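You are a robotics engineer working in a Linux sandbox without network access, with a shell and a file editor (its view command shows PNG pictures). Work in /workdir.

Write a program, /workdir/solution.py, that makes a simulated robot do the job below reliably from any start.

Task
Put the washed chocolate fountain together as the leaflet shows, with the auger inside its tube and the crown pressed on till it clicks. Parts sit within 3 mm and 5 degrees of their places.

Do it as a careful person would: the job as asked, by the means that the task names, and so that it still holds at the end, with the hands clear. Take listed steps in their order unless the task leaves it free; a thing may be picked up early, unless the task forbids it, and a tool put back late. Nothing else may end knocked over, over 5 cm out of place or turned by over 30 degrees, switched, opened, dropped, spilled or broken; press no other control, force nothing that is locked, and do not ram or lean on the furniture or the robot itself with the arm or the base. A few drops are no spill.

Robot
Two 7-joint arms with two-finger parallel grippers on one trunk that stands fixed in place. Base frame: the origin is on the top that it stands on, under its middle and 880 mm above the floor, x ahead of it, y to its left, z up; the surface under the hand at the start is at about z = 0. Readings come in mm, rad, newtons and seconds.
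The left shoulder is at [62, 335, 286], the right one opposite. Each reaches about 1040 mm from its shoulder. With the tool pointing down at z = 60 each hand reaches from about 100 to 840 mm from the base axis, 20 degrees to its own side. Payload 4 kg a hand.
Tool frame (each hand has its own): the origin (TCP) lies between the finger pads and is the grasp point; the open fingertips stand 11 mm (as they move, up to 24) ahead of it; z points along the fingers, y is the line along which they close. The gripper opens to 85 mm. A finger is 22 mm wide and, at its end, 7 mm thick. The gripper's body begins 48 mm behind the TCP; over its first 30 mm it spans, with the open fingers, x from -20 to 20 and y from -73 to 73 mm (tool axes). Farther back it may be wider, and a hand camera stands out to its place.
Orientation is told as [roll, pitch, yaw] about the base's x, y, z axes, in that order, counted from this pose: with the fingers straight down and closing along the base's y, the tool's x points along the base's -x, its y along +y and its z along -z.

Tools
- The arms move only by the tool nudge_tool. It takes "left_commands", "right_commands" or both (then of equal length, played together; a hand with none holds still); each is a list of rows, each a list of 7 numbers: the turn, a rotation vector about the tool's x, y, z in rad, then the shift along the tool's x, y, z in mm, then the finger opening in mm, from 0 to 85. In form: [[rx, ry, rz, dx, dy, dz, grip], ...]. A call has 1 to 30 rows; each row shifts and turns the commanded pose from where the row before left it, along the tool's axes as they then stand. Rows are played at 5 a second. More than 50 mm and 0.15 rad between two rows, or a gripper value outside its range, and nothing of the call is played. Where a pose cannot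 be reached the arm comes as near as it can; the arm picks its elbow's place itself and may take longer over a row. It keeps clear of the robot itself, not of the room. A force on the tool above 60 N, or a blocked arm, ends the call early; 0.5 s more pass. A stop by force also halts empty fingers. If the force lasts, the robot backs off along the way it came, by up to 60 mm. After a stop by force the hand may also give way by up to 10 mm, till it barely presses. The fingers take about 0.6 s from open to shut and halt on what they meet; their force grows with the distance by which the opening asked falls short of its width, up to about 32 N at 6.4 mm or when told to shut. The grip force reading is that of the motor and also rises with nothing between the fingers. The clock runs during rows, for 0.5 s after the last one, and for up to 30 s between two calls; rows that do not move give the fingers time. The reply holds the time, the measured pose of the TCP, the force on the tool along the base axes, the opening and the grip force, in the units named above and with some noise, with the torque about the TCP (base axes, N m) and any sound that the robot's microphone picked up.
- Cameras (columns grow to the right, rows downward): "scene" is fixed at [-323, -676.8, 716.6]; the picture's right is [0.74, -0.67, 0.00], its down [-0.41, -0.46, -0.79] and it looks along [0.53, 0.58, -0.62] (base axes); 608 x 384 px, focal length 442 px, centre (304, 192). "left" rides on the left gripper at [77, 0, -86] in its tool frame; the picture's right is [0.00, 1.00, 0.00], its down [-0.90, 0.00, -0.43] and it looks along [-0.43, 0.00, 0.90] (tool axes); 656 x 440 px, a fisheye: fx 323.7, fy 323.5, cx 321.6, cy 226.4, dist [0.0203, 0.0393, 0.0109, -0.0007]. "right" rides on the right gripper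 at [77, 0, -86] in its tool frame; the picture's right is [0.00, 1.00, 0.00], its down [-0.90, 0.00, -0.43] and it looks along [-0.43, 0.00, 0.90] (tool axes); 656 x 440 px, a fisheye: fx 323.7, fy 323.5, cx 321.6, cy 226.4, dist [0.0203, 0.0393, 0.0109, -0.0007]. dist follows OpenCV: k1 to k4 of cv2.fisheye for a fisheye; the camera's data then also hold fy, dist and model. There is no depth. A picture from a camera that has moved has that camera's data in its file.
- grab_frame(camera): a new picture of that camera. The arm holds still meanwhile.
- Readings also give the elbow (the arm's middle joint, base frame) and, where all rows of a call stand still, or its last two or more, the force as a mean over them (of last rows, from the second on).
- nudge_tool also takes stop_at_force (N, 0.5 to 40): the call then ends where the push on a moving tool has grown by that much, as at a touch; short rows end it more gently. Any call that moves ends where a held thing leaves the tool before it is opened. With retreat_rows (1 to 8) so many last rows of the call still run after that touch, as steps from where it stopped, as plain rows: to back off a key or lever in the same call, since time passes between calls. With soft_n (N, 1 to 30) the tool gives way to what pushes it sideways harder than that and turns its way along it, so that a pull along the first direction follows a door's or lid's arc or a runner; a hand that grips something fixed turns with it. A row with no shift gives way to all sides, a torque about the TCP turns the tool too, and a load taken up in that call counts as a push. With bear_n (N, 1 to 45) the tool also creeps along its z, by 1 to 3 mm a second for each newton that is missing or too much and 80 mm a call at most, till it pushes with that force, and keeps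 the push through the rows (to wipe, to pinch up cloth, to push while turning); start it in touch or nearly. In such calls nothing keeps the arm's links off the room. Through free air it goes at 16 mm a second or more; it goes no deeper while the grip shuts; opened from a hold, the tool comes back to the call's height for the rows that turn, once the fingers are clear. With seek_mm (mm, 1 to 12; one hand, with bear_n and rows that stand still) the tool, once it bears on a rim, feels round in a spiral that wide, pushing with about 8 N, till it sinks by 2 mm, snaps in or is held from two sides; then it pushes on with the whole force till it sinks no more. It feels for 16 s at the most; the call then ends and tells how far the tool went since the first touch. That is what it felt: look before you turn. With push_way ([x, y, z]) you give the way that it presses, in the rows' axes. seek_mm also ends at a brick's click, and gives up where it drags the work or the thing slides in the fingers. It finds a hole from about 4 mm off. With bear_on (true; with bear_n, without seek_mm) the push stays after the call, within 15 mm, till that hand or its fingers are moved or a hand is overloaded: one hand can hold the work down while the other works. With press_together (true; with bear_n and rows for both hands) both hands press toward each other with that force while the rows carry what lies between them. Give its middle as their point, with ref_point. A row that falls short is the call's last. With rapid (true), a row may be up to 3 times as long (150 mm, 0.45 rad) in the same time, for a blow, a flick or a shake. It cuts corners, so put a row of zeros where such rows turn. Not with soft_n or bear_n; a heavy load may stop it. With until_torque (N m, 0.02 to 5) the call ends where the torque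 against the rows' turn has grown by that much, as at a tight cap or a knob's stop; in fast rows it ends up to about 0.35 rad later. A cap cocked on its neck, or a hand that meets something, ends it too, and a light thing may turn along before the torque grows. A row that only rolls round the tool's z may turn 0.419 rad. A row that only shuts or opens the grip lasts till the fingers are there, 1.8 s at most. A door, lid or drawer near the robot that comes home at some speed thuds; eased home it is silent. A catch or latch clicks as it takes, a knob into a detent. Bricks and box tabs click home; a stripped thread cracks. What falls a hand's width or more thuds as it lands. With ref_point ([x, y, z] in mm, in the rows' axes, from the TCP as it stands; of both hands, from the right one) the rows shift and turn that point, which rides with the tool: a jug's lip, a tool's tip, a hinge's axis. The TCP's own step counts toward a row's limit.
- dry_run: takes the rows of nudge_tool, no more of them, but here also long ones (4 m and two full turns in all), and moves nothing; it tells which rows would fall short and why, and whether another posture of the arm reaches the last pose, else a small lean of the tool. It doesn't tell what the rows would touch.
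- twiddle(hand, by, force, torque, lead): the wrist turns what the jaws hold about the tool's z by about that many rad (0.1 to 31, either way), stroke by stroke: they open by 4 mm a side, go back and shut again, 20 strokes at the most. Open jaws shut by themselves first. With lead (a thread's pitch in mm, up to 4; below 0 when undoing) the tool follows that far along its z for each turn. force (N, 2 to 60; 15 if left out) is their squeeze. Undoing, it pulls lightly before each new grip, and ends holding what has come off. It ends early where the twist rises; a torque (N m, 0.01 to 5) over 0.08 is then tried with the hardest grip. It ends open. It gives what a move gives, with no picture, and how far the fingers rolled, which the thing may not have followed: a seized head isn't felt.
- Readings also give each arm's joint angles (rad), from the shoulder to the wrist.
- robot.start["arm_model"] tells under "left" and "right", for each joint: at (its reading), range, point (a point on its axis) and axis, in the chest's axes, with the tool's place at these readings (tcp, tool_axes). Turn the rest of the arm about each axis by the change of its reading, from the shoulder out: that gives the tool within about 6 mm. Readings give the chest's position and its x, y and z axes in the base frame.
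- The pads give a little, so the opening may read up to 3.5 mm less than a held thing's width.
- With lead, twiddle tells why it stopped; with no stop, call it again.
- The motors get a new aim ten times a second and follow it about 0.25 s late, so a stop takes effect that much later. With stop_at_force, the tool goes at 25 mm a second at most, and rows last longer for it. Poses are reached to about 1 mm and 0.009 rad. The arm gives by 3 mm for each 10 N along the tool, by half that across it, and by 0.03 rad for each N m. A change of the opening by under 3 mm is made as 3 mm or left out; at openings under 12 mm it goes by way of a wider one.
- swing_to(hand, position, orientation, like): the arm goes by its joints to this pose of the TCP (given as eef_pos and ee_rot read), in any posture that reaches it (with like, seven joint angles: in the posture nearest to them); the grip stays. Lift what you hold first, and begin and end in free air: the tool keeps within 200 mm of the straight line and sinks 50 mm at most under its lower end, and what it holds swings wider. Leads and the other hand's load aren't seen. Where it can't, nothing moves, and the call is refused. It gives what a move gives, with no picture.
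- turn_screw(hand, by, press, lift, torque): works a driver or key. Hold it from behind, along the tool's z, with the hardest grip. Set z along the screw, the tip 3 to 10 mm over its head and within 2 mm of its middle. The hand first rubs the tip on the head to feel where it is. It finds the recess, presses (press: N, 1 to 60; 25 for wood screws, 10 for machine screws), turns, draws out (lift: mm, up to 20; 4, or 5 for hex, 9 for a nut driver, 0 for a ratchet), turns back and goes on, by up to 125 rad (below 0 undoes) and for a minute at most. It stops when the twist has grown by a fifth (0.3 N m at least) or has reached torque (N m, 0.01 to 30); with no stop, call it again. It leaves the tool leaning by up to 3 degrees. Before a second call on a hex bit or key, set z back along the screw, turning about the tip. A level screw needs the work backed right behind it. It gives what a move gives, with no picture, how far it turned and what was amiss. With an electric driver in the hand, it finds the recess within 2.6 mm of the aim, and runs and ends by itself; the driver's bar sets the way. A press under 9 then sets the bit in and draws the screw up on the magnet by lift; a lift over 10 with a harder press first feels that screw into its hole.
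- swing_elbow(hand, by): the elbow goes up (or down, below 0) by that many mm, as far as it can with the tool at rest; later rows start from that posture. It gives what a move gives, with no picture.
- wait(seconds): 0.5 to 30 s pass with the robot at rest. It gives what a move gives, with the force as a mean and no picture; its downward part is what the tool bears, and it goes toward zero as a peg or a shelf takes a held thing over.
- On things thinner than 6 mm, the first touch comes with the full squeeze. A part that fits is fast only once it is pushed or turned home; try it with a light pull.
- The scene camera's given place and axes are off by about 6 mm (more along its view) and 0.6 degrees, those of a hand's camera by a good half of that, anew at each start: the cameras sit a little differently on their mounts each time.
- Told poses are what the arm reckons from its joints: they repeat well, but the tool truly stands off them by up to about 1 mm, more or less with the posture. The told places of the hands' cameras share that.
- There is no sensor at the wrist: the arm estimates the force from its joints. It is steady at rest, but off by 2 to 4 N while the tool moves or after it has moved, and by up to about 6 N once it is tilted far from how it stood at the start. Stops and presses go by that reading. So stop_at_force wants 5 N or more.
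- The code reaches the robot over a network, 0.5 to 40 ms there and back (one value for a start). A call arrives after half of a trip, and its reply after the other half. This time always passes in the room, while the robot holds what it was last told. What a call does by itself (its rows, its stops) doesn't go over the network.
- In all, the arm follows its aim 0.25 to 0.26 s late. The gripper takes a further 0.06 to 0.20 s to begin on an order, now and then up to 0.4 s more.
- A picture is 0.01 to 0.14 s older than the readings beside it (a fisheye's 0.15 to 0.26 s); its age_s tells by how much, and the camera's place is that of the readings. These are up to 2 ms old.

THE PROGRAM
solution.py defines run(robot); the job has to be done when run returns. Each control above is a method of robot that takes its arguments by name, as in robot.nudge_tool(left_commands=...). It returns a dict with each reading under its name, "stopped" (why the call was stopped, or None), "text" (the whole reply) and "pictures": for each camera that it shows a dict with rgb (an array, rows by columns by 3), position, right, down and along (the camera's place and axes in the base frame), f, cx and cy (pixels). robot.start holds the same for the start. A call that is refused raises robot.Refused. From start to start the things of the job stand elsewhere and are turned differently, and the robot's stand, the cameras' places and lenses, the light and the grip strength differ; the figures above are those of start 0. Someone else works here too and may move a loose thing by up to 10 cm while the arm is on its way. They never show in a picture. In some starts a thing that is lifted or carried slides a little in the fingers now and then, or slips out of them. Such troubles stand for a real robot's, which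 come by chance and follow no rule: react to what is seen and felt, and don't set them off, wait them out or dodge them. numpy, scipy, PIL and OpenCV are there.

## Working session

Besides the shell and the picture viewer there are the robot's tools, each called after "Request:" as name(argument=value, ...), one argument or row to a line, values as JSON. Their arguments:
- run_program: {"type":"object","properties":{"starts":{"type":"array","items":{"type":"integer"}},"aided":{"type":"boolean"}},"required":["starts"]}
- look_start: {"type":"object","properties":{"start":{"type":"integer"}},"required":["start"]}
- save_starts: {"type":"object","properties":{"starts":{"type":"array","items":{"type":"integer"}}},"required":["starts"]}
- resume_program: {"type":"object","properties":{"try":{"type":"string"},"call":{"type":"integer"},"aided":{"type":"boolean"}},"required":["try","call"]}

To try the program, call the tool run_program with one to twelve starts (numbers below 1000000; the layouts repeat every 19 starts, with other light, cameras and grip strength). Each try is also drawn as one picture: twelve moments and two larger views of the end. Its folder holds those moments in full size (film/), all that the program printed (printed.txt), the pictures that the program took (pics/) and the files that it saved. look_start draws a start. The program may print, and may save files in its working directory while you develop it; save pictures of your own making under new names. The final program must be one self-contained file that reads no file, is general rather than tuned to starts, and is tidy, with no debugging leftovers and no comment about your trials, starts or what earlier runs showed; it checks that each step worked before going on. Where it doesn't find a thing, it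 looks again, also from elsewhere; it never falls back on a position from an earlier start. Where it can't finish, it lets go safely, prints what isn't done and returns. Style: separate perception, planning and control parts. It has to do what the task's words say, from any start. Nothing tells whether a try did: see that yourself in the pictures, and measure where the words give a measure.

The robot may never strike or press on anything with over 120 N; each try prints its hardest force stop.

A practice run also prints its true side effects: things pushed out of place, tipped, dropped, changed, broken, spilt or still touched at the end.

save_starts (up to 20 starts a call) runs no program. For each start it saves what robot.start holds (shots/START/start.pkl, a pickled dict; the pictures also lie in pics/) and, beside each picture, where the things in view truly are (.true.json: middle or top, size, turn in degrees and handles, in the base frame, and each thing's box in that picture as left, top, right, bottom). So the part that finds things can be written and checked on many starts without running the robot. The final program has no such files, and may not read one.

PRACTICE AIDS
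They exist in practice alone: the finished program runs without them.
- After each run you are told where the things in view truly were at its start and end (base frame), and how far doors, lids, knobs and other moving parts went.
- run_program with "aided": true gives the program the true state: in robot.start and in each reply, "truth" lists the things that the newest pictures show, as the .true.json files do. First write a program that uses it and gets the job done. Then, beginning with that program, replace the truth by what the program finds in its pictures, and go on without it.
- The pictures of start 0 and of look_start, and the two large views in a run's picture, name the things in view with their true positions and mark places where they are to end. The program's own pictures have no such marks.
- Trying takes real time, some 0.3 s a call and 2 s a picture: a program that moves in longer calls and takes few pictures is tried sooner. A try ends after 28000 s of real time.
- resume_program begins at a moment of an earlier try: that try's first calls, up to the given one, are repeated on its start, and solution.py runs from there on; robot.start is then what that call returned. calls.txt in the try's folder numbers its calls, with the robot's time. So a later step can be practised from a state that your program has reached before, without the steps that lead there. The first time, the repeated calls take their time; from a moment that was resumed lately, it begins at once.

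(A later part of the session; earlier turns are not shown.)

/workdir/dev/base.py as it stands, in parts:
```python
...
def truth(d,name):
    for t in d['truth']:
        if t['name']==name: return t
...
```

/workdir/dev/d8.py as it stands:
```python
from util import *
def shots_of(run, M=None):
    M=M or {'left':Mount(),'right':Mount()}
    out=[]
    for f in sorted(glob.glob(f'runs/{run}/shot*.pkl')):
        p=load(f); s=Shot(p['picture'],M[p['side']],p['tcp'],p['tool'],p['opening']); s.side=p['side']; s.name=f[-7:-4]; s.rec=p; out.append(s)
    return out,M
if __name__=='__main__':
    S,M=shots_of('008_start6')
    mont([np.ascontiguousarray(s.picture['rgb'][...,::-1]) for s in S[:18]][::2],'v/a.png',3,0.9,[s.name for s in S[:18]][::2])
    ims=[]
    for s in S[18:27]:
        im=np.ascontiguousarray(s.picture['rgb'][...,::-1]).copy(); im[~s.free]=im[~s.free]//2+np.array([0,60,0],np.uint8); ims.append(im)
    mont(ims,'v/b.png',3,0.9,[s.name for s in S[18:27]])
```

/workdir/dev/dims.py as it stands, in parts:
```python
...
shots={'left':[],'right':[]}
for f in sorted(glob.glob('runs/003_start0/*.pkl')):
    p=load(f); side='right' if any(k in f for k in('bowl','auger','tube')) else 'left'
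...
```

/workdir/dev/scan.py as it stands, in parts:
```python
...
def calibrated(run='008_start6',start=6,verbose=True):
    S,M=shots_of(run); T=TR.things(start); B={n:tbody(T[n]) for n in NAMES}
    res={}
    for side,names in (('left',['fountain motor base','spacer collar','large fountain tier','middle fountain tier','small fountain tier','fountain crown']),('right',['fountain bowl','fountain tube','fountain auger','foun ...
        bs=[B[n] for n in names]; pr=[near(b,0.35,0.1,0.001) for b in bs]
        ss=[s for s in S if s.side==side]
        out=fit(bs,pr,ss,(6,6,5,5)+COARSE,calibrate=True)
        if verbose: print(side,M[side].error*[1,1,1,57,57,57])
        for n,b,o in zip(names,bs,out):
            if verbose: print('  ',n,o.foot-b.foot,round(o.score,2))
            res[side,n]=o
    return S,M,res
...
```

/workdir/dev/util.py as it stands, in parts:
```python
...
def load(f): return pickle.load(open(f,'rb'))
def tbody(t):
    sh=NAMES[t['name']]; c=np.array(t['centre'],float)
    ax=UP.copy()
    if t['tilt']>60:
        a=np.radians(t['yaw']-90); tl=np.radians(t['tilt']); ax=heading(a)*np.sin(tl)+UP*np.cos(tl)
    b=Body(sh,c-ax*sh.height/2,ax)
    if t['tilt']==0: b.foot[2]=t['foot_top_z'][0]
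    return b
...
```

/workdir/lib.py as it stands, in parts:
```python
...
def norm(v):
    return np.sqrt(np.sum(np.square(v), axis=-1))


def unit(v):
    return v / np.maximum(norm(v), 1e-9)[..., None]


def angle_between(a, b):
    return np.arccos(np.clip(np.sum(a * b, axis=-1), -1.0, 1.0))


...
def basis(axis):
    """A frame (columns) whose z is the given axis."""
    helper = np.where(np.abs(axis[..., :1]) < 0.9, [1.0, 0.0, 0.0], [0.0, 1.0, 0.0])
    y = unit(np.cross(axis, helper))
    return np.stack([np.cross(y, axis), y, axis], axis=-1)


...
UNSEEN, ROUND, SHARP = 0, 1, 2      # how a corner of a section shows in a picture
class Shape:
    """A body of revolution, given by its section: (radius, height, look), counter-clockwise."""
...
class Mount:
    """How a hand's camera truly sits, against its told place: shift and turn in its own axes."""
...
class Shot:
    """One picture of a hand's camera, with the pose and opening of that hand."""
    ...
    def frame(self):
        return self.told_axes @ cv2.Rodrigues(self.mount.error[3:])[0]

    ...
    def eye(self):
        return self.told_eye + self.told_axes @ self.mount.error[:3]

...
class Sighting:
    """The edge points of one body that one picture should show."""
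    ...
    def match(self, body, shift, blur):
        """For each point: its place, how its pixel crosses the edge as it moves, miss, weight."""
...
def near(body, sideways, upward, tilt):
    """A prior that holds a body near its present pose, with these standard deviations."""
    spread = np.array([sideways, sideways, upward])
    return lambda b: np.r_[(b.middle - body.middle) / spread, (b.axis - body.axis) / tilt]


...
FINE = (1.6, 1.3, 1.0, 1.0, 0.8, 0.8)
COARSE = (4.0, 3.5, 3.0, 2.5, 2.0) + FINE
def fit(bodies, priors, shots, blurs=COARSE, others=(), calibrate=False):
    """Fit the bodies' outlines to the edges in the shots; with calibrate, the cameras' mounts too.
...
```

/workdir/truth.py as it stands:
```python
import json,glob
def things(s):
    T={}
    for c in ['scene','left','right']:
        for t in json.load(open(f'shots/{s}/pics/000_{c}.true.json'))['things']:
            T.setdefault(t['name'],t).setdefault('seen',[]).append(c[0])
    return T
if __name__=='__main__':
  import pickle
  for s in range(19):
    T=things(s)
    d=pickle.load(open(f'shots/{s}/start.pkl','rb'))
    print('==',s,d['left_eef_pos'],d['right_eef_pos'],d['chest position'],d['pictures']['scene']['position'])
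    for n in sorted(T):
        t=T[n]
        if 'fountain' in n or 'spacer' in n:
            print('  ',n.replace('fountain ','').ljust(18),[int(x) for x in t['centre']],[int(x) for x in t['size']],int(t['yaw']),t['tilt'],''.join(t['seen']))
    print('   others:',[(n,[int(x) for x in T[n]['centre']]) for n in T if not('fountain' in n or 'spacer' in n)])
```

View /workdir/v/a.png

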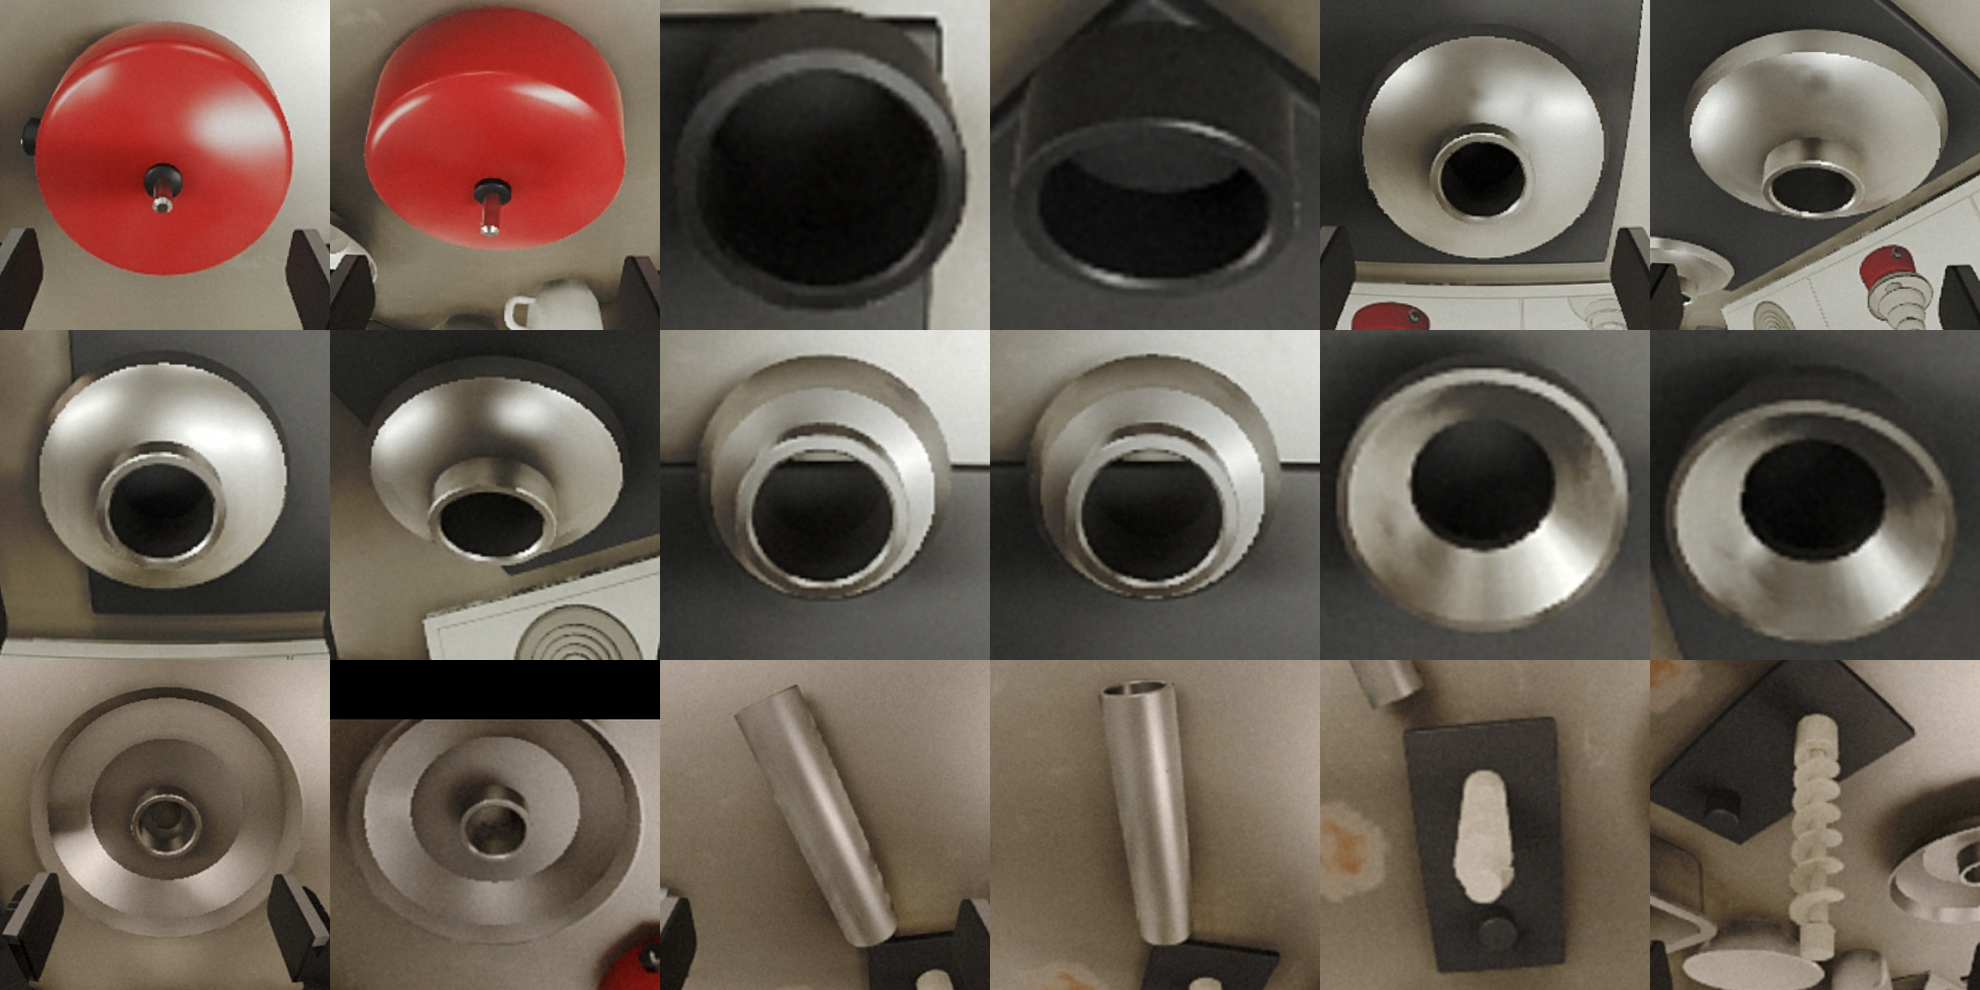

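```bash
cd /workdir && cat > dev/joint.py <<'EOF'
from d8 import *
U,R,Sx=UNSEEN,ROUND,SHARP
SEC={
'fountain motor base':[(0,0,U),(70,0,R),(65,49,R),(63.5,53,R),(60,55,R),(8.3,55,Sx),(8.2,60,Sx),(4,60,U),(4,79,Sx),(0,80,U)],
'fountain bowl':[(8.5,0,U),(52,0,U),(78,19,U),(83.5,31,U),(82,32.5,Sx),(76,21,Sx),(51,4.5,Sx),(21,4,Sx),(21,24,Sx),(17,24,Sx),(17,4,U),(8.5,4,Sx)],
'fountain auger':[(0,0,U),(11,0,Sx),(11,20,U),(12,22,U),(12,112,U),(7.3,120,U),(7.3,135,Sx),(0,135,U)],
'fountain tube':[(13.5,0,Sx),(16.3,0,Sx),(16.3,142,Sx),(13.5,142,Sx)],
'spacer collar':[(17.2,0,Sx),(21,0,Sx),(21,20,Sx),(17.2,20,Sx)],
'large fountain tier':[(17,0,U),(60,0,Sx),(56,8,Sx),(40,16.5,R),(21.2,20.5,Sx),(21,30,Sx),(17,30,Sx)],
'middle fountain tier':[(17,0,U),(48,0,Sx),(44.7,8.5,Sx),(35,16,R),(21.2,20.5,Sx),(21,30,Sx),(17,30,Sx)],
'small fountain tier':[(17,0,U),(36,0,Sx),(34,8,R),(29.5,15.5,Sx),(21.5,21,Sx),(21,30,Sx),(17,30,Sx)],
'fountain crown':[(17,0,U),(21,0,Sx),(21,12,U),(25,20,U),(25,22.5,Sx),(22.5,22.7,Sx),(13,13,Sx),(13,12,U),(17,12,U)],
}
def data():
    sets=[]
    S,M=shots_of('008_start6'); T=TR.things(6)
    L=['fountain motor base','spacer collar','large fountain tier','middle fountain tier','small fountain tier','fountain crown']; Rr=['fountain bowl','fountain tube','fountain auger','fountain motor base']
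    sets.append(([s for s in S if s.side=='left'],[(n,tbody(T[n])) for n in L])); sets.append(([s for s in S if s.side=='right'],[(n,tbody(T[n])) for n in Rr]))
    T=TR.things(0); M={'left':Mount(),'right':Mount()}; sh={'left':[],'right':[]}
    for f in sorted(glob.glob('runs/003_start0/*.pkl')):
        p=load(f); side='right' if any(k in f for k in('bowl','auger','tube')) else 'left'
        s=Shot(p,M[side],p['tcp'],p['R'],85); s.name=f.split('/')[-1][:-4]; sh[side].append(s)
    sets.append((sh['left'],[(n,tbody(T[n])) for n in L])); sets.append((sh['right'],[(n,tbody(T[n])) for n in Rr]))
    return sets
if __name__=='__main__':
  sets=data(); SEC={n:np.array(v,float) for n,v in SEC.items()}; S0={n:v.copy() for n,v in SEC.items()}
  cur=[[b for n,b in bs] for _,bs in sets]
  for it in range(7):
    SH={n:Shape(n,v) for n,v in SEC.items()}
    N={n:np.zeros((2*len(v),)*2) for n,v in SEC.items()}; G={n:np.zeros(2*len(v)) for n,v in SEC.items()}; Q={n:{} for n in SEC}
    for k,(ss,bs) in enumerate(sets):
        b0=[replace(b,shape=SH[n]) for n,b in bs]; pr=[near(b,0.35,0.15,0.002 if b.tilt<1 else 0.01) for b in b0]
        cur[k]=fit([replace(b,shape=SH[n]) for (n,_),b in zip(bs,cur[k])],pr,ss,(6,6,5,5)+COARSE if it==0 else FINE[2:],calibrate=True)
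        if it in (0,6): print(ss[0].mount.error*[1,1,1,57,57,57],[(np.round(o.foot-b.foot,1).tolist(),round(float(o.score),2)) for o,b in zip(cur[k],b0)])
        for (n,_),b in zip(bs,cur[k]):
            K=len(SEC[n]); Fm=basis(b.axis)
            for s in ss:
                if norm(b.middle-s.eye)>330 or angle_between(unit(b.middle-s.eye),s.frame[:,2])>1.0: continue
                st=Sighting(b,s,[o for o in cur[k] if o is not b])
                if len(st.points)<8: continue
                w,sl,miss,wt=st.match(b,np.zeros(3),1.5 if it<3 else 1.0)
                out=unit(st.points*[1,1,0])@Fm.T; jr=(sl*out).sum(1); jz=sl@b.axis
                J=np.zeros((len(w),2*K))
                for i,l in enumerate(st.labels):
                    if l<K: J[i,2*l]=jr[i]; J[i,2*l+1]=jz[i]
                    else:
                        l-=K; t=np.clip((st.points[i,2]-SEC[n][l,1])/(SEC[n][(l+1)%K,1]-SEC[n][l,1]),0,1); J[i,2*l]=jr[i]*(1-t); J[i,2*((l+1)%K)]=jr[i]*t
                    Q[n].setdefault(int(st.labels[i]),[]).append(wt[i])
                N[n]+=(J.T*wt)@J; G[n]+=(J.T*wt)@miss
    for n in SEC:
        lam=3.0; d=np.linalg.solve(N[n]+lam*np.eye(len(G[n])),G[n]-lam*(SEC[n]-S0[n])[:,:2].ravel())
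        SEC[n][:,:2]+=1.3*d.reshape(-1,2); SEC[n][:,1]=np.maximum(SEC[n][:,1],0)
  for n in SEC:
    K=len(SEC[n]); print(n)
    for l in sorted(Q[n]): print('   ',l if l<K else f'side{l-K}',SEC[n][l%K],S0[n][l%K,:2],len(Q[n][l]),round(float(np.mean(Q[n][l])),2))
EOF
time python3 dev/joint.py
```

```text
[ 3.05  2.   -1.6  -0.05 -0.02 -0.15] [([-0.2, -1.0, -0.8], 0.44), ([-0.2, 0.4, -0.2], 0.59), ([-0.4, 0.4, 0.3], 0.55), ([0.3, 0.6, 0.2], 0.59), ([0.0, 0.4, -0.3], 0.58), ([-0.1, -0.0, 0.4], 0.67)]
[ 2.02  1.82 -3.29 -0.19 -0.37  0.28] [([0.1, -0.0, 0.2], 0.68), ([0.7, -0.6, -0.0], 0.55), ([0.5, -0.3, 0.1], 0.48), ([-0.1, 0.2, -0.3], 0.44)]
[ 2.37  1.34 -3.63  0.02 -0.24 -0.02] [([-0.9, -0.9, -0.5], 0.41), ([-0.7, 0.9, -0.2], 0.58), ([0.6, 0.7, 0.3], 0.47), ([0.4, -0.2, 0.1], 0.54), ([-0.4, 0.4, -0.1], 0.57), ([0.1, -0.5, 0.4], 0.6)]
[ 0.98  1.44 -3.14 -0.25 -0.23 -0.43] [([0.2, -0.7, -0.6], 0.62), ([0.1, -1.6, 1.1], 0.57), ([-0.6, -0.8, 0.0], 0.45), ([0.5, 1.8, 0.2], 0.41)]
[ 2.65  2.09 -0.98  0.02 -0.04 -0.06] [([-0.3, -1.0, 0.1], 0.6), ([0.3, 0.5, -0.1], 0.56), ([-0.0, 0.4, 0.0], 0.53), ([0.5, 0.6, 0.4], 0.59), ([0.5, 0.5, -0.7], 0.61), ([-0.1, -0.0, 0.1], 0.62)]
[ 1.68  1.34 -2.65 -0.24 -0.29  0.3 ] [([0.1, -0.1, 0.2], 0.69), ([0.7, -0.6, -0.2], 0.56), ([0.5, -0.5, 0.1], 0.54), ([0.0, 0.3, 0.1], 0.59)]
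[ 2.5   0.83 -3.08 -0.15 -0.15 -0.03] [([-0.3, -0.7, -0.1], 0.49), ([-0.3, 0.4, 0.0], 0.51), ([0.4, 0.4, -0.2], 0.51), ([0.3, -0.2, 0.3], 0.53), ([-0.4, 0.3, -0.4], 0.48), ([0.2, -0.2, 0.3], 0.54)]
[ 1.3   1.17 -2.73 -0.23 -0.26 -0.42] [([0.3, -0.1, -0.4], 0.57), ([0.2, -1.7, 1.0], 0.58), ([-0.7, -0.9, 0.0], 0.52), ([0.6, 1.2, 0.1], 0.56)]
fountain motor base
    1 [69.9   1.78  1.  ] [70.  0.] 804 0.45
    2 [64.1 48.9  1. ] [65. 49.] 513 0.61
    3 [62.3  51.79  1.  ] [63.5 53. ] 247 0.68
    4 [58.68 54.75  1.  ] [60. 55.] 135 0.61
    5 [ 8.95 55.42  2.  ] [ 8.3 55. ] 227 0.57
    6 [ 8.88 58.92  2.  ] [ 8.2 60. ] 302 0.47
    8 [ 3.79 78.49  2.  ] [ 4. 79.] 145 0.45
    side1 [69.9   1.78  1.  ] [70.  0.] 320 0.56
    side7 [ 3.8 60.   0. ] [ 4. 60.] 112 0.4
fountain bowl
    4 [82.01 32.04  2.  ] [82.  32.5] 645 0.48
    5 [76.29 19.7   2.  ] [76. 21.] 700 0.62
    6 [51.2   3.46  2.  ] [51.   4.5] 727 0.61
    7 [21.14  3.57  2.  ] [21.  4.] 135 0.43
    8 [21.09 22.75  2.  ] [21. 24.] 379 0.48
    9 [17.28 22.8   2.  ] [17. 24.] 311 0.64
    11 [8.99 3.6  2.  ] [8.5 4. ] 141 0.24
    side7 [21.14  3.57  2.  ] [21.  4.] 30 0.42
fountain auger
    1 [11.72  0.    2.  ] [11.  0.] 179 0.51
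    6 [  7.05 135.32   2.  ] [  7.3 135. ] 125 0.38
    side1 [11.72  0.    2.  ] [11.  0.] 100 0.76
    side3 [11.83 22.    0.  ] [12. 22.] 336 0.4
    side4 [ 11.99 112.     0.  ] [ 12. 112.] 16 0.06
    side5 [  7.01 120.     0.  ] [  7.3 120. ] 36 0.26
fountain tube
    0 [13.58  0.01  2.  ] [13.5  0. ] 19 0.3
    1 [16.57  1.31  2.  ] [16.3  0. ] 230 0.39
    2 [ 16.19 141.7    2.  ] [ 16.3 142. ] 260 0.43
    3 [ 13.1  142.17   2.  ] [ 13.5 142. ] 232 0.74
    side1 [16.57  1.31  2.  ] [16.3  0. ] 625 0.58
spacer collar
    0 [16.97  0.92  2.  ] [17.2  0. ] 399 0.43
    1 [21.33  0.18  2.  ] [21.  0.] 396 0.48
    2 [20.83 19.36  2.  ] [21. 20.] 884 0.45
    3 [17.63 19.41  2.  ] [17.2 20. ] 756 0.52
    side1 [21.33  0.18  2.  ] [21.  0.] 123 0.44
large fountain tier
    1 [60.    1.49  2.  ] [60.  0.] 1411 0.45
    2 [55.49  9.23  2.  ] [56.  8.] 1922 0.45
    3 [40.35 17.28  1.  ] [40.  16.5] 7 0.79
    4 [21.33 18.78  2.  ] [21.2 20.5] 589 0.45
    5 [20.71 30.1   2.  ] [21. 30.] 962 0.46
    6 [17.39 29.59  2.  ] [17. 30.] 809 0.51
    side1 [60.    1.49  2.  ] [60.  0.] 64 0.42
    side4 [21.33 18.78  2.  ] [21.2 20.5] 80 0.34
middle fountain tier
    1 [47.87  0.74  2.  ] [48.  0.] 1526 0.45
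    2 [44.97  8.1   2.  ] [44.7  8.5] 2128 0.56
    3 [35.73 15.72  1.  ] [35. 16.] 29 0.56
    4 [21.31 17.57  2.  ] [21.2 20.5] 635 0.5
    5 [20.96 29.28  2.  ] [21. 30.] 1129 0.52
    6 [17.48 28.6   2.  ] [17. 30.] 941 0.6
    side1 [47.87  0.74  2.  ] [48.  0.] 63 0.57
    side2 [44.97  8.1   2.  ] [44.7  8.5] 38 0.61
    side4 [21.31 17.57  2.  ] [21.2 20.5] 105 0.41
small fountain tier
    1 [35.37  0.71  2.  ] [36.  0.] 881 0.43
    2 [34.39  7.83  1.  ] [34.  8.] 572 0.38
    3 [29.45 16.21  2.  ] [29.5 15.5] 1372 0.43
    4 [20.52 17.94  2.  ] [21.5 21. ] 511 0.5
    5 [21.06 30.2   2.  ] [21. 30.] 1113 0.44
    6 [17.05 29.72  2.  ] [17. 30.] 900 0.58
    side1 [35.37  0.71  2.  ] [36.  0.] 47 0.32
    side2 [34.39  7.83  1.  ] [34.  8.] 60 0.47
    side4 [20.52 17.94  2.  ] [21.5 21. ] 96 0.43
fountain crown
    1 [21.17  0.    2.  ] [21.  0.] 563 0.35
    4 [24.99 22.33  2.  ] [25.  22.5] 1700 0.59
    5 [23.08 22.69  2.  ] [22.5 22.7] 1585 0.54
    6 [12.95 13.23  2.  ] [13. 13.] 887 0.54
    side1 [21.17  0.    2.  ] [21.  0.] 31 0.16
    side2 [20.1 12.   0. ] [21. 12.] 68 0.52
real	0m32.913s
user	0m32.437s
sys	0m0.656s
```

```bash
cd /workdir && tail -5 runs/007_start10/calls.txt; tail -25 runs/007_start10/printed.txt; cat dev/e5.py; python3 - <<'EOF'
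import truth
T=truth.things(10)
for n,t in T.items():
    if 'fountain' in n or 'spacer' in n: print(n,t['centre'],t['tilt'],t['yaw'])
EOF
```

```text
198 191.4 s nudge_tool
199 192.1 s nudge_tool
200 192.1 s grab_frame
201 192.8 s nudge_tool
202 192.9 s grab_frame
   down -> [301.2 260.5  67.8] [-2.9 -0.4  3.2] 62.3 ['the left forearm leant on something, up to 19 N', 'hardest press of base, trunk or arm so far: 71 N', 'stops so far: 4', "stopped in row 6 (left hand): the force on the tool changed by as much as was asked; the commanded pose now lies on the row's line, as far along as the tool got"]
   exact [19.  94.4 -1.7] [-1.66 -2.5  -2.76] 2
grip 0 -> 0.0 28.1 [-1.5  2.1  2.9]
   stopped: stopped in row 2 (left hand): the held thing left the tool; the commanded pose is now the measured one
left go [278 163 120] err [ 17.6  93.  -50.8] 4.08 f [-0.9  2.8  1.6] op 0.0 t 174.4
left go [300 200 270] err [  -5.4   54.3 -190.7] 4.08 f [-0.1  2.1  1.9] op 0.0 t 175.1
left go [282  34 270] err [  11.4  219.  -187.8] 4.16 f [0.  1.2 1.7] op 0.0 t 175.8
   exact [   9.7  214.7 -184.7] [-1.92 -2.92 -3.15] 2
   truth fountain crown ([278.0, 163.0, 20.0], -114.0, 0, [8.0, 31.0])
   down -> [295.4 246.4  68.4] [ 0.4 -0.7  0.3] 0.0 ['left hand out of reach, approached as far as the arm can: row 7 (row 7: joint 4, 6, 7 at its end (1 is at the shoulder); short by 6.0 mm and 0.035 rad)', 'the left forearm leant on something, up to 32 N', 'hardest press of base, trunk or arm so far: 71 N', 'stops so far: 4']
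   truth fountain crown ([278.0, 163.0, 20.0], -114.0, 0, [8.0, 31.0])
     probe [2, 0, 0] [ 1.8 -0.5  0.3] [-1.5  0.3 -0.5]
     probe [-4, 0, 0] [-4.  -0.5 -0.1] [-0.6 -0.4  1.3]
     probe [2, 0, 0] [-0.1 -1.2  0.5] [-1.4 -0.4  0.8]
     probe [0, 2, 0] [-1.2  2.6 -1.3] [-1.2 -0.3  1.9]
     probe [0, -4, 0] [-0.9 -1.7  0.3] [-2.2  2.   2. ]
     probe [0, 2, 0] [-0.7  0.4 -0.6] [-1.6  0.2  0.3]
[297.1 244.7  65.7] [0.9 0.3 2.5] ['left hand out of reach, approached as far as the arm can: row 2 (row 2: joint 4, 6, 7 at its end (1 is at the shoulder); short by 0.0 mm and 0.0 rad)', "left joints allow a turn about the tool's z of: [0.0, 0.0]", 'the left forearm leant on something, up to 52 N', 'hardest press of base, trunk or arm so far: 71 N', 'stops so far: 4']
   truth fountain crown ([278.0, 163.0, 20.0], -114.0, 0, [8.0, 31.0])
[298.5 245.4  64.9] [-1.2  0.4  3. ] ['left hand out of reach, approached as far as the arm can: row 1 (row 1: joint 4, 6, 7 at its end (1 is at the shoulder); short by 0.0 mm and 0.0 rad)', "left joints allow a turn about the tool's z of: [0.0, 0.0]", 'the left forearm leant on something, up to 56 N', 'hardest press of base, trunk or arm so far: 71 N', 'stops so far: 4']
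   truth fountain crown ([278.0, 163.0, 20.0], -114.0, 0, [8.0, 31.0])
   stopped: stopped in row 2 (left hand): the arm was blocked (forearm on something outside); the commanded pose is now the measured one
grip 75 -> 75.2 0.0 [0.1 1.2 2.1]
left go [282  34 290] err [  16.4  209.4 -221.6] 6.88 f [-0.4  0.   1.3] op 75.2 t 192.1
   truth fountain crown ([278.0, 163.0, 20.0], -114.0, 0, [8.0, 31.0])
def T(a,n):
    a.r.grab_frame(camera=a.side); a.nudge([[0,0,0,0,0,0,a.grip]]); return where(a,n)
def ring(L,n,c,zg,R,b,dz):
    L.grip=62; L.go([min(c[0],330),c[1],150],R); L.go([c[0],c[1],100],R); L.snap(n[:5]+'0'); exact(L,[c[0],c[1],zg+12],R); down(L,25); z=L.p[2]+2
    exact(L,[c[0],c[1],max(z,zg)],R); L.set_grip(0,2); L.snap(n[:5]+'1'); z=L.p[2]
    L.go([min(c[0],330),c[1],120],R); L.go([300,200,270],R); L.go([b[0],b[1],270],R); exact(L,[b[0],b[1],z-8+212],R); T(L,n); L.snap(n[:5]+'2')
    down(L,dz); T(L,n); probe(L,2)
def run(robot):
    L=Arm(robot,'left'); A=Arm(robot,'right'); R=tool(D(-60),0); b=np.array([282,34,0]); A.grip=60
    A.go([300,-300,220],R); A.go([345,-338,190],R); A.go([355,-338,168],R); A.go([394,-338,168],R,stop_at_force=8)
    c=np.array([394,-338,71]); exact(A,[c[0],c[1],135],R); A.set_grip(0,2); A.snap('t1')
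    A.go([394,-338,150],R); A.go([300,-300,160],R); A.go([290,-200,350],R); A.go([282,34,350],R); exact(A,[282,34,340],R); A.snap('t2'); T(A,'fountain tube')
    down(A,112); down(A,50); T(A,'fountain tube'); probe(A,3)
    A.set_grip(55,2); A.go([282,34,270],R); A.snap('t3'); T(A,'fountain tube')
    A.go([290,-400,260],R)
    R=tool(D(-90),0); L.go([300,500,250],R)
    ring(L,'large fountain tier',[380,371],42,R,b,120)
    L.set_grip(62,3); L.go([b[0],b[1],270],R); T(L,'large fountain tier')
    ring(L,'middle fountain tier',[402,212],42,R,b,120)
    L.set_grip(62,3); L.go([b[0],b[1],270],R); T(L,'middle fountain tier')
    ring(L,'fountain crown',[278,163],32,R,b,40)
    d=L.nudge([[0,0,0,0,0,0,0]]*10,bear_n=15); print(L.p,L.f,short(d)); T(L,'fountain crown')
    d=L.nudge([[0,0,0,0,0,0,0]]*10,bear_n=30); print(L.p,L.f,short(d)); T(L,'fountain crown')
    L.set_grip(75,3); L.go([b[0],b[1],290],R); T(L,'fountain crown'); L.snap('end')
fountain motor base [282.0, 34.0, 40.0] 0 -97.0
fountain bowl [321.0, -179.0, 16.0] 0 102.0
fountain auger [326.0, -449.0, 76.0] 0 -80.0
fountain tube [394.0, -338.0, 71.0] 0 -16.0
spacer collar [242.0, 436.0, 17.0] 22 27.0
large fountain tier [380.0, 371.0, 23.0] 0 -87.0
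middle fountain tier [402.0, 212.0, 23.0] 0 -87.0
small fountain tier [277.0, 289.0, 23.0] 0 -87.0
fountain crown [278.0, 163.0, 20.0] 0 -114.0
fountain peg board [371.0, -441.0, 14.0] 0 -80.0
```

```bash
cd /workdir && grep -n "" runs/007_start10/printed.txt | sed -n 1,45p | cut -c1-260; sed -n 1,200p runs/007_start10/calls.txt | awk '{printf "%s:%s:%s ", $1,$2,substr($4,1,4)}'
```

```text
1:right go [ 300 -300  220] err [-1.2  0.   0.5] 0.48 f [0.  1.3 0. ] op 60.0 t 58.3
2:right go [ 345 -338  190] err [ 0.2 -0.4 -1.1] 0.41 f [ 0.5 -0.3  0.8] op 60.0 t 59.4
3:right go [ 355 -338  168] err [-0.5  0.8  0.6] 0.21 f [-0.3 -0.3  0.6] op 60.0 t 60.1
4:right go [ 394 -338  168] err [-1.6 -0.3 -0.9] 0.21 f [ 0.  -0.1 -0.4] op 60.0 t 62.2
5:   exact [-0.4 -0.5  0.1] [ 0.    0.   -0.31] 2
6:grip 0 -> 31.9 38.0 [ 0.9 -0.1  0.4]
7:right go [ 394 -338  150] err [0.3 0.2 0.5] 0.27 f [ 0.4  0.1 -2.2] op 31.9 t 66.5
8:right go [ 300 -300  160] err [-0.6  0.2 -0.2] 0.14 f [ 2.5 -0.8 -0.2] op 31.9 t 67.6
9:right go [ 290 -200  350] err [-0.1 -0.4 -0.3] 0.14 f [-0.1 -1.1 -2.2] op 31.9 t 69.1
10:right go [282  34 350] err [ 0.8 -0.4  0.3] 0.23 f [ 0.7 -0.7 -0.5] op 31.9 t 71.6
11:   exact [-0.3  1.   0. ] [-0.    0.23 -0.08] 2
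12:   truth fountain tube ([282.0, 35.0, 276.0], -16.0, 0, [205.0, 347.0])
13:   down -> [282.4  34.7 227.9] [ 1.2 -0.4  0.2] 31.9 []
14:   stopped: stopped in row 11 (right hand): the force on the tool changed by as much as was asked; the commanded pose now lies on the row's line, as far along as the tool got
15:   down -> [282.   35.2 194.2] [ 0.9 -0.6  1.4] 31.9 ["stopped in row 11 (right hand): the force on the tool changed by as much as was asked; the commanded pose now lies on the row's line, as far along as the tool got"]
16:   truth fountain tube ([282.0, 35.0, 130.0], -16.0, 0, [59.0, 201.0])
17:     probe [3, 0, 0] [ 2.2 -0.5  0.1] [-1.9 -0.6  1.3]
18:     probe [-6, 0, 0] [-2.2  0.   0. ] [ 2.9 -0.7  0.4]
19:     probe [3, 0, 0] [-0.4 -0.3 -0.1] [ 0.7 -0.5  1.3]
20:     probe [0, 3, 0] [0.  1.2 0.2] [ 1.  -3.4  1.6]
21:     probe [0, -6, 0] [-0.1 -3.3  0. ] [ 1.1 -0.3 -0.3]
22:     probe [0, 3, 0] [ 0.3 -1.7  0. ] [ 0.9 -1.8  0.8]
23:grip 55 -> 55.3 0.1 [ 0.8 -1.5  0. ]
24:right go [282  34 270] err [0.2 0.2 1.2] 0.22 f [ 1.2 -0.7 -1.2] op 55.3 t 93.6
25:   truth fountain tube ([282.0, 34.0, 130.0], -16.0, 0, [59.0, 201.0])
26:right go [ 290 -400  260] err [ 1.4 -1.1  0.9] 0.68 f [1.  0.8 0.1] op 55.3 t 97.0
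27:   stopped: stopped in row 9 (left hand): the arm was blocked (forearm on something outside); the commanded pose is now the measured one
28:left go [300 500 250] err [-19.2  43.2  35.3] 33.43 f [0.8 2.  1.6] op 85.1 t 104.3
29:   stopped: stopped in row 3 (left hand): the arm was blocked (forearm on something outside); the commanded pose is now the measured one
30:left go [330 371 150] err [-38.  137.7 112.3] 26.78 f [-1.3  2.  -0.5] op 62.3 t 106.0
31:   stopped: stopped in row 3 (left hand): the arm was blocked (forearm on something outside); the commanded pose is now the measured one
32:left go [380 371 100] err [-68.3 108.1 133.9] 22.17 f [-1.2  1.8  1.1] op 62.3 t 107.9
33:   stopped: stopped in row 3 (left hand): the arm was blocked; the commanded pose is now the measured one
34:   exact [-0.2  0.1  0.5] [-0.29 -0.4   0.3 ] 2
35:   stopped: stopped in row 5 (left hand): the force on the tool changed by as much as was asked; the commanded pose now lies on the row's line, as far along as the tool got
36:   down -> [378.9 371.4  42.8] [-0.1  0.4  1.5] 62.3 ['hardest press of base, trunk or arm so far: 71 N', 'stops so far: 4', "stopped in row 5 (left hand): the force on the tool changed by as much as was asked; the commanded pose now lies on the row's line,
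37:   exact [-1.1  0.8  0.5] [ 0.   -0.11 -0.22] 2
38:grip 0 -> 42.4 37.1 [-0.6 -1.   6.5]
39:left go [330 371 120] err [ 0.8 -1.6 -2.9] 0.34 f [0.2 2.  1. ] op 42.4 t 119.1
40:left go [300 200 270] err [ 18.3  99.9 -88.8] 0.37 f [-0.1 -0.9 -1.5] op 42.4 t 120.2
41:left go [282  34 270] err [ 34.6 264.6 -87.9] 0.36 f [-1.2  0.5 -0.1] op 42.4 t 120.9
42:   exact [ 32.  259.7 -68.8] [-0.    0.11 -0.22] 2
43:   truth large fountain tier ([314.0, 293.0, 158.0], -87.0, 0, [143.0, 173.0])
44:   stopped: stopped in row 28 (left hand): the force on the tool changed by as much as was asked; the commanded pose now lies on the row's line, as far along as the tool got
45:   down -> [314.2 293.8  77.9] [-0.5  1.3  1.1] 42.4 ['hardest press of base, trunk or arm so far: 71 N', 'stops so far: 4', "stopped in row 28 (left hand): the force on the tool changed by as much as was asked; the commanded pose now lies on the row's line
1:0.9:nudg 2:4.5:nudg 3:6.9:nudg 4:6.9:grab 5:8.8:nudg 6:9.8:nudg 7:11.9:nudg 8:12.6:nudg 9:13.4:nudg 10:14.1:nudg 11:14.9:nudg 12:16.7:nudg 13:16.7:grab 14:17.9:nudg 15:17.9:grab 16:19.6:nudg 17:20.4:nudg 18:21.1:nudg 19:21.9:nudg 20:21.9:grab 21:24.6:nudg 22:25.5:nudg 23:26.4:nudg 24:27.3:nudg 25:28.2:nudg 26:29.1:nudg 27:30.1:nudg 28:30.1:grab 29:31.2:nudg 30:32.1:nudg 31:32.1:grab 32:32.9:nudg 33:35.1:nudg 34:36.4:nudg 35:36.4:grab 36:37.4:nudg 37:38.3:nudg 38:39.0:nudg 39:39.7:nudg 40:41.0:nudg 41:41.0:grab 42:42.2:nudg 43:42.2:grab 44:42.9:nudg 45:44.0:nudg 46:47.2:nudg 47:47.9:nudg 48:49.4:nudg 49:50.1:nudg 50:50.1:grab 51:50.8:nudg 52:53.2:nudg 53:53.3:grab 54:54.4:nudg 55:55.3:nudg 56:55.3:grab 57:56.1:nudg 58:58.3:nudg 59:59.4:nudg 60:60.1:nudg 61:62.2:nudg 62:62.9:nudg 63:63.6:nudg 64:64.4:nudg 65:65.7:nudg 66:65.7:grab 67:66.5:nudg 68:67.6:nudg 69:69.1:nudg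 70:71.6:nudg 71:73.0:nudg 72:73.8:nudg 73:74.5:nudg 74:74.5:grab 75:74.5:grab 76:75.3:nudg 77:81.4:nudg 78:84.2:nudg 79:84.2:grab 80:84.9:nudg 81:85.8:nudg 82:86.8:nudg 83:87.7:nudg 84:88.6:nudg 85:90.3:nudg 86:91.2:nudg 87:92.7:nudg 88:93.6:nudg 89:93.6:grab 90:93.7:grab 91:94.4:nudg 92:97.0:nudg 93:104.3:nudg 94:106.0:nudg 95:107.9:nudg 96:107.9:grab 97:110.1:nudg 98:112.0:nudg 99:112.8:nudg 100:114.4:nudg 101:115.2:nudg 102:116.0:nudg 103:116.8:nudg 104:118.2:nudg 105:118.2:grab 106:119.1:nudg 107:120.2:nudg 108:120.9:nudg 109:121.7:nudg 110:122.4:nudg 111:123.1:nudg 112:123.1:grab 113:123.8:nudg 114:123.9:grab 115:130.1:nudg 116:130.1:grab 117:130.8:nudg 118:131.7:nudg 119:132.7:nudg 120:133.7:nudg 121:134.6:nudg 122:135.5:nudg 123:136.4:nudg 124:137.7:nudg 125:138.4:nudg 126:138.5:grab 127:139.2:nudg 128:139.9:nudg 129:140.6:nudg 130:140.6:grab 131:141.4:nudg 132:142.1:nudg 133:142.8:nudg 134:144.4:nudg 135:145.1:nudg 136:145.8:nudg 137:146.6:nudg 138:148.1:nudg 139:148.1:grab 140:148.8:nudg 141:149.6:nudg 142:150.3:nudg 143:151.0:nudg 144:151.7:nudg 145:152.4:nudg 146:152.4:grab 147:153.2:nudg 148:153.2:grab 149:154.9:nudg 150:154.9:grab 151:155.6:nudg 152:156.7:nudg 153:157.6:nudg 154:158.5:nudg 155:159.4:nudg 156:160.5:nudg 157:161.4:nudg 158:163.1:nudg 159:163.9:nudg 160:163.9:grab 161:164.6:nudg 162:165.3:nudg 163:166.0:nudg 164:166.1:grab 165:166.8:nudg 166:167.5:nudg 167:168.2:nudg 168:170.0:nudg 169:170.7:nudg 170:171.4:nudg 171:172.2:nudg 172:173.5:nudg 173:173.5:grab 174:174.4:nudg 175:175.1:nudg 176:175.8:nudg 177:176.5:nudg 178:177.2:nudg 179:178.0:nudg 180:178.0:grab 181:178.7:nudg 182:178.7:grab 183:180.7:nudg 184:180.7:grab 185:181.4:nudg 186:182.3:nudg 187:183.2:nudg 188:184.2:nudg 189:185.1:nudg 190:186.0:nudg 191:186.9:nudg 192:187.8:nudg 193:187.8:grab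 194:188.6:nudg 195:189.3:nudg 196:189.3:grab 197:190.1:nudg 198:191.4:nudg 199:192.1:nudg 200:192.1:grab 
```

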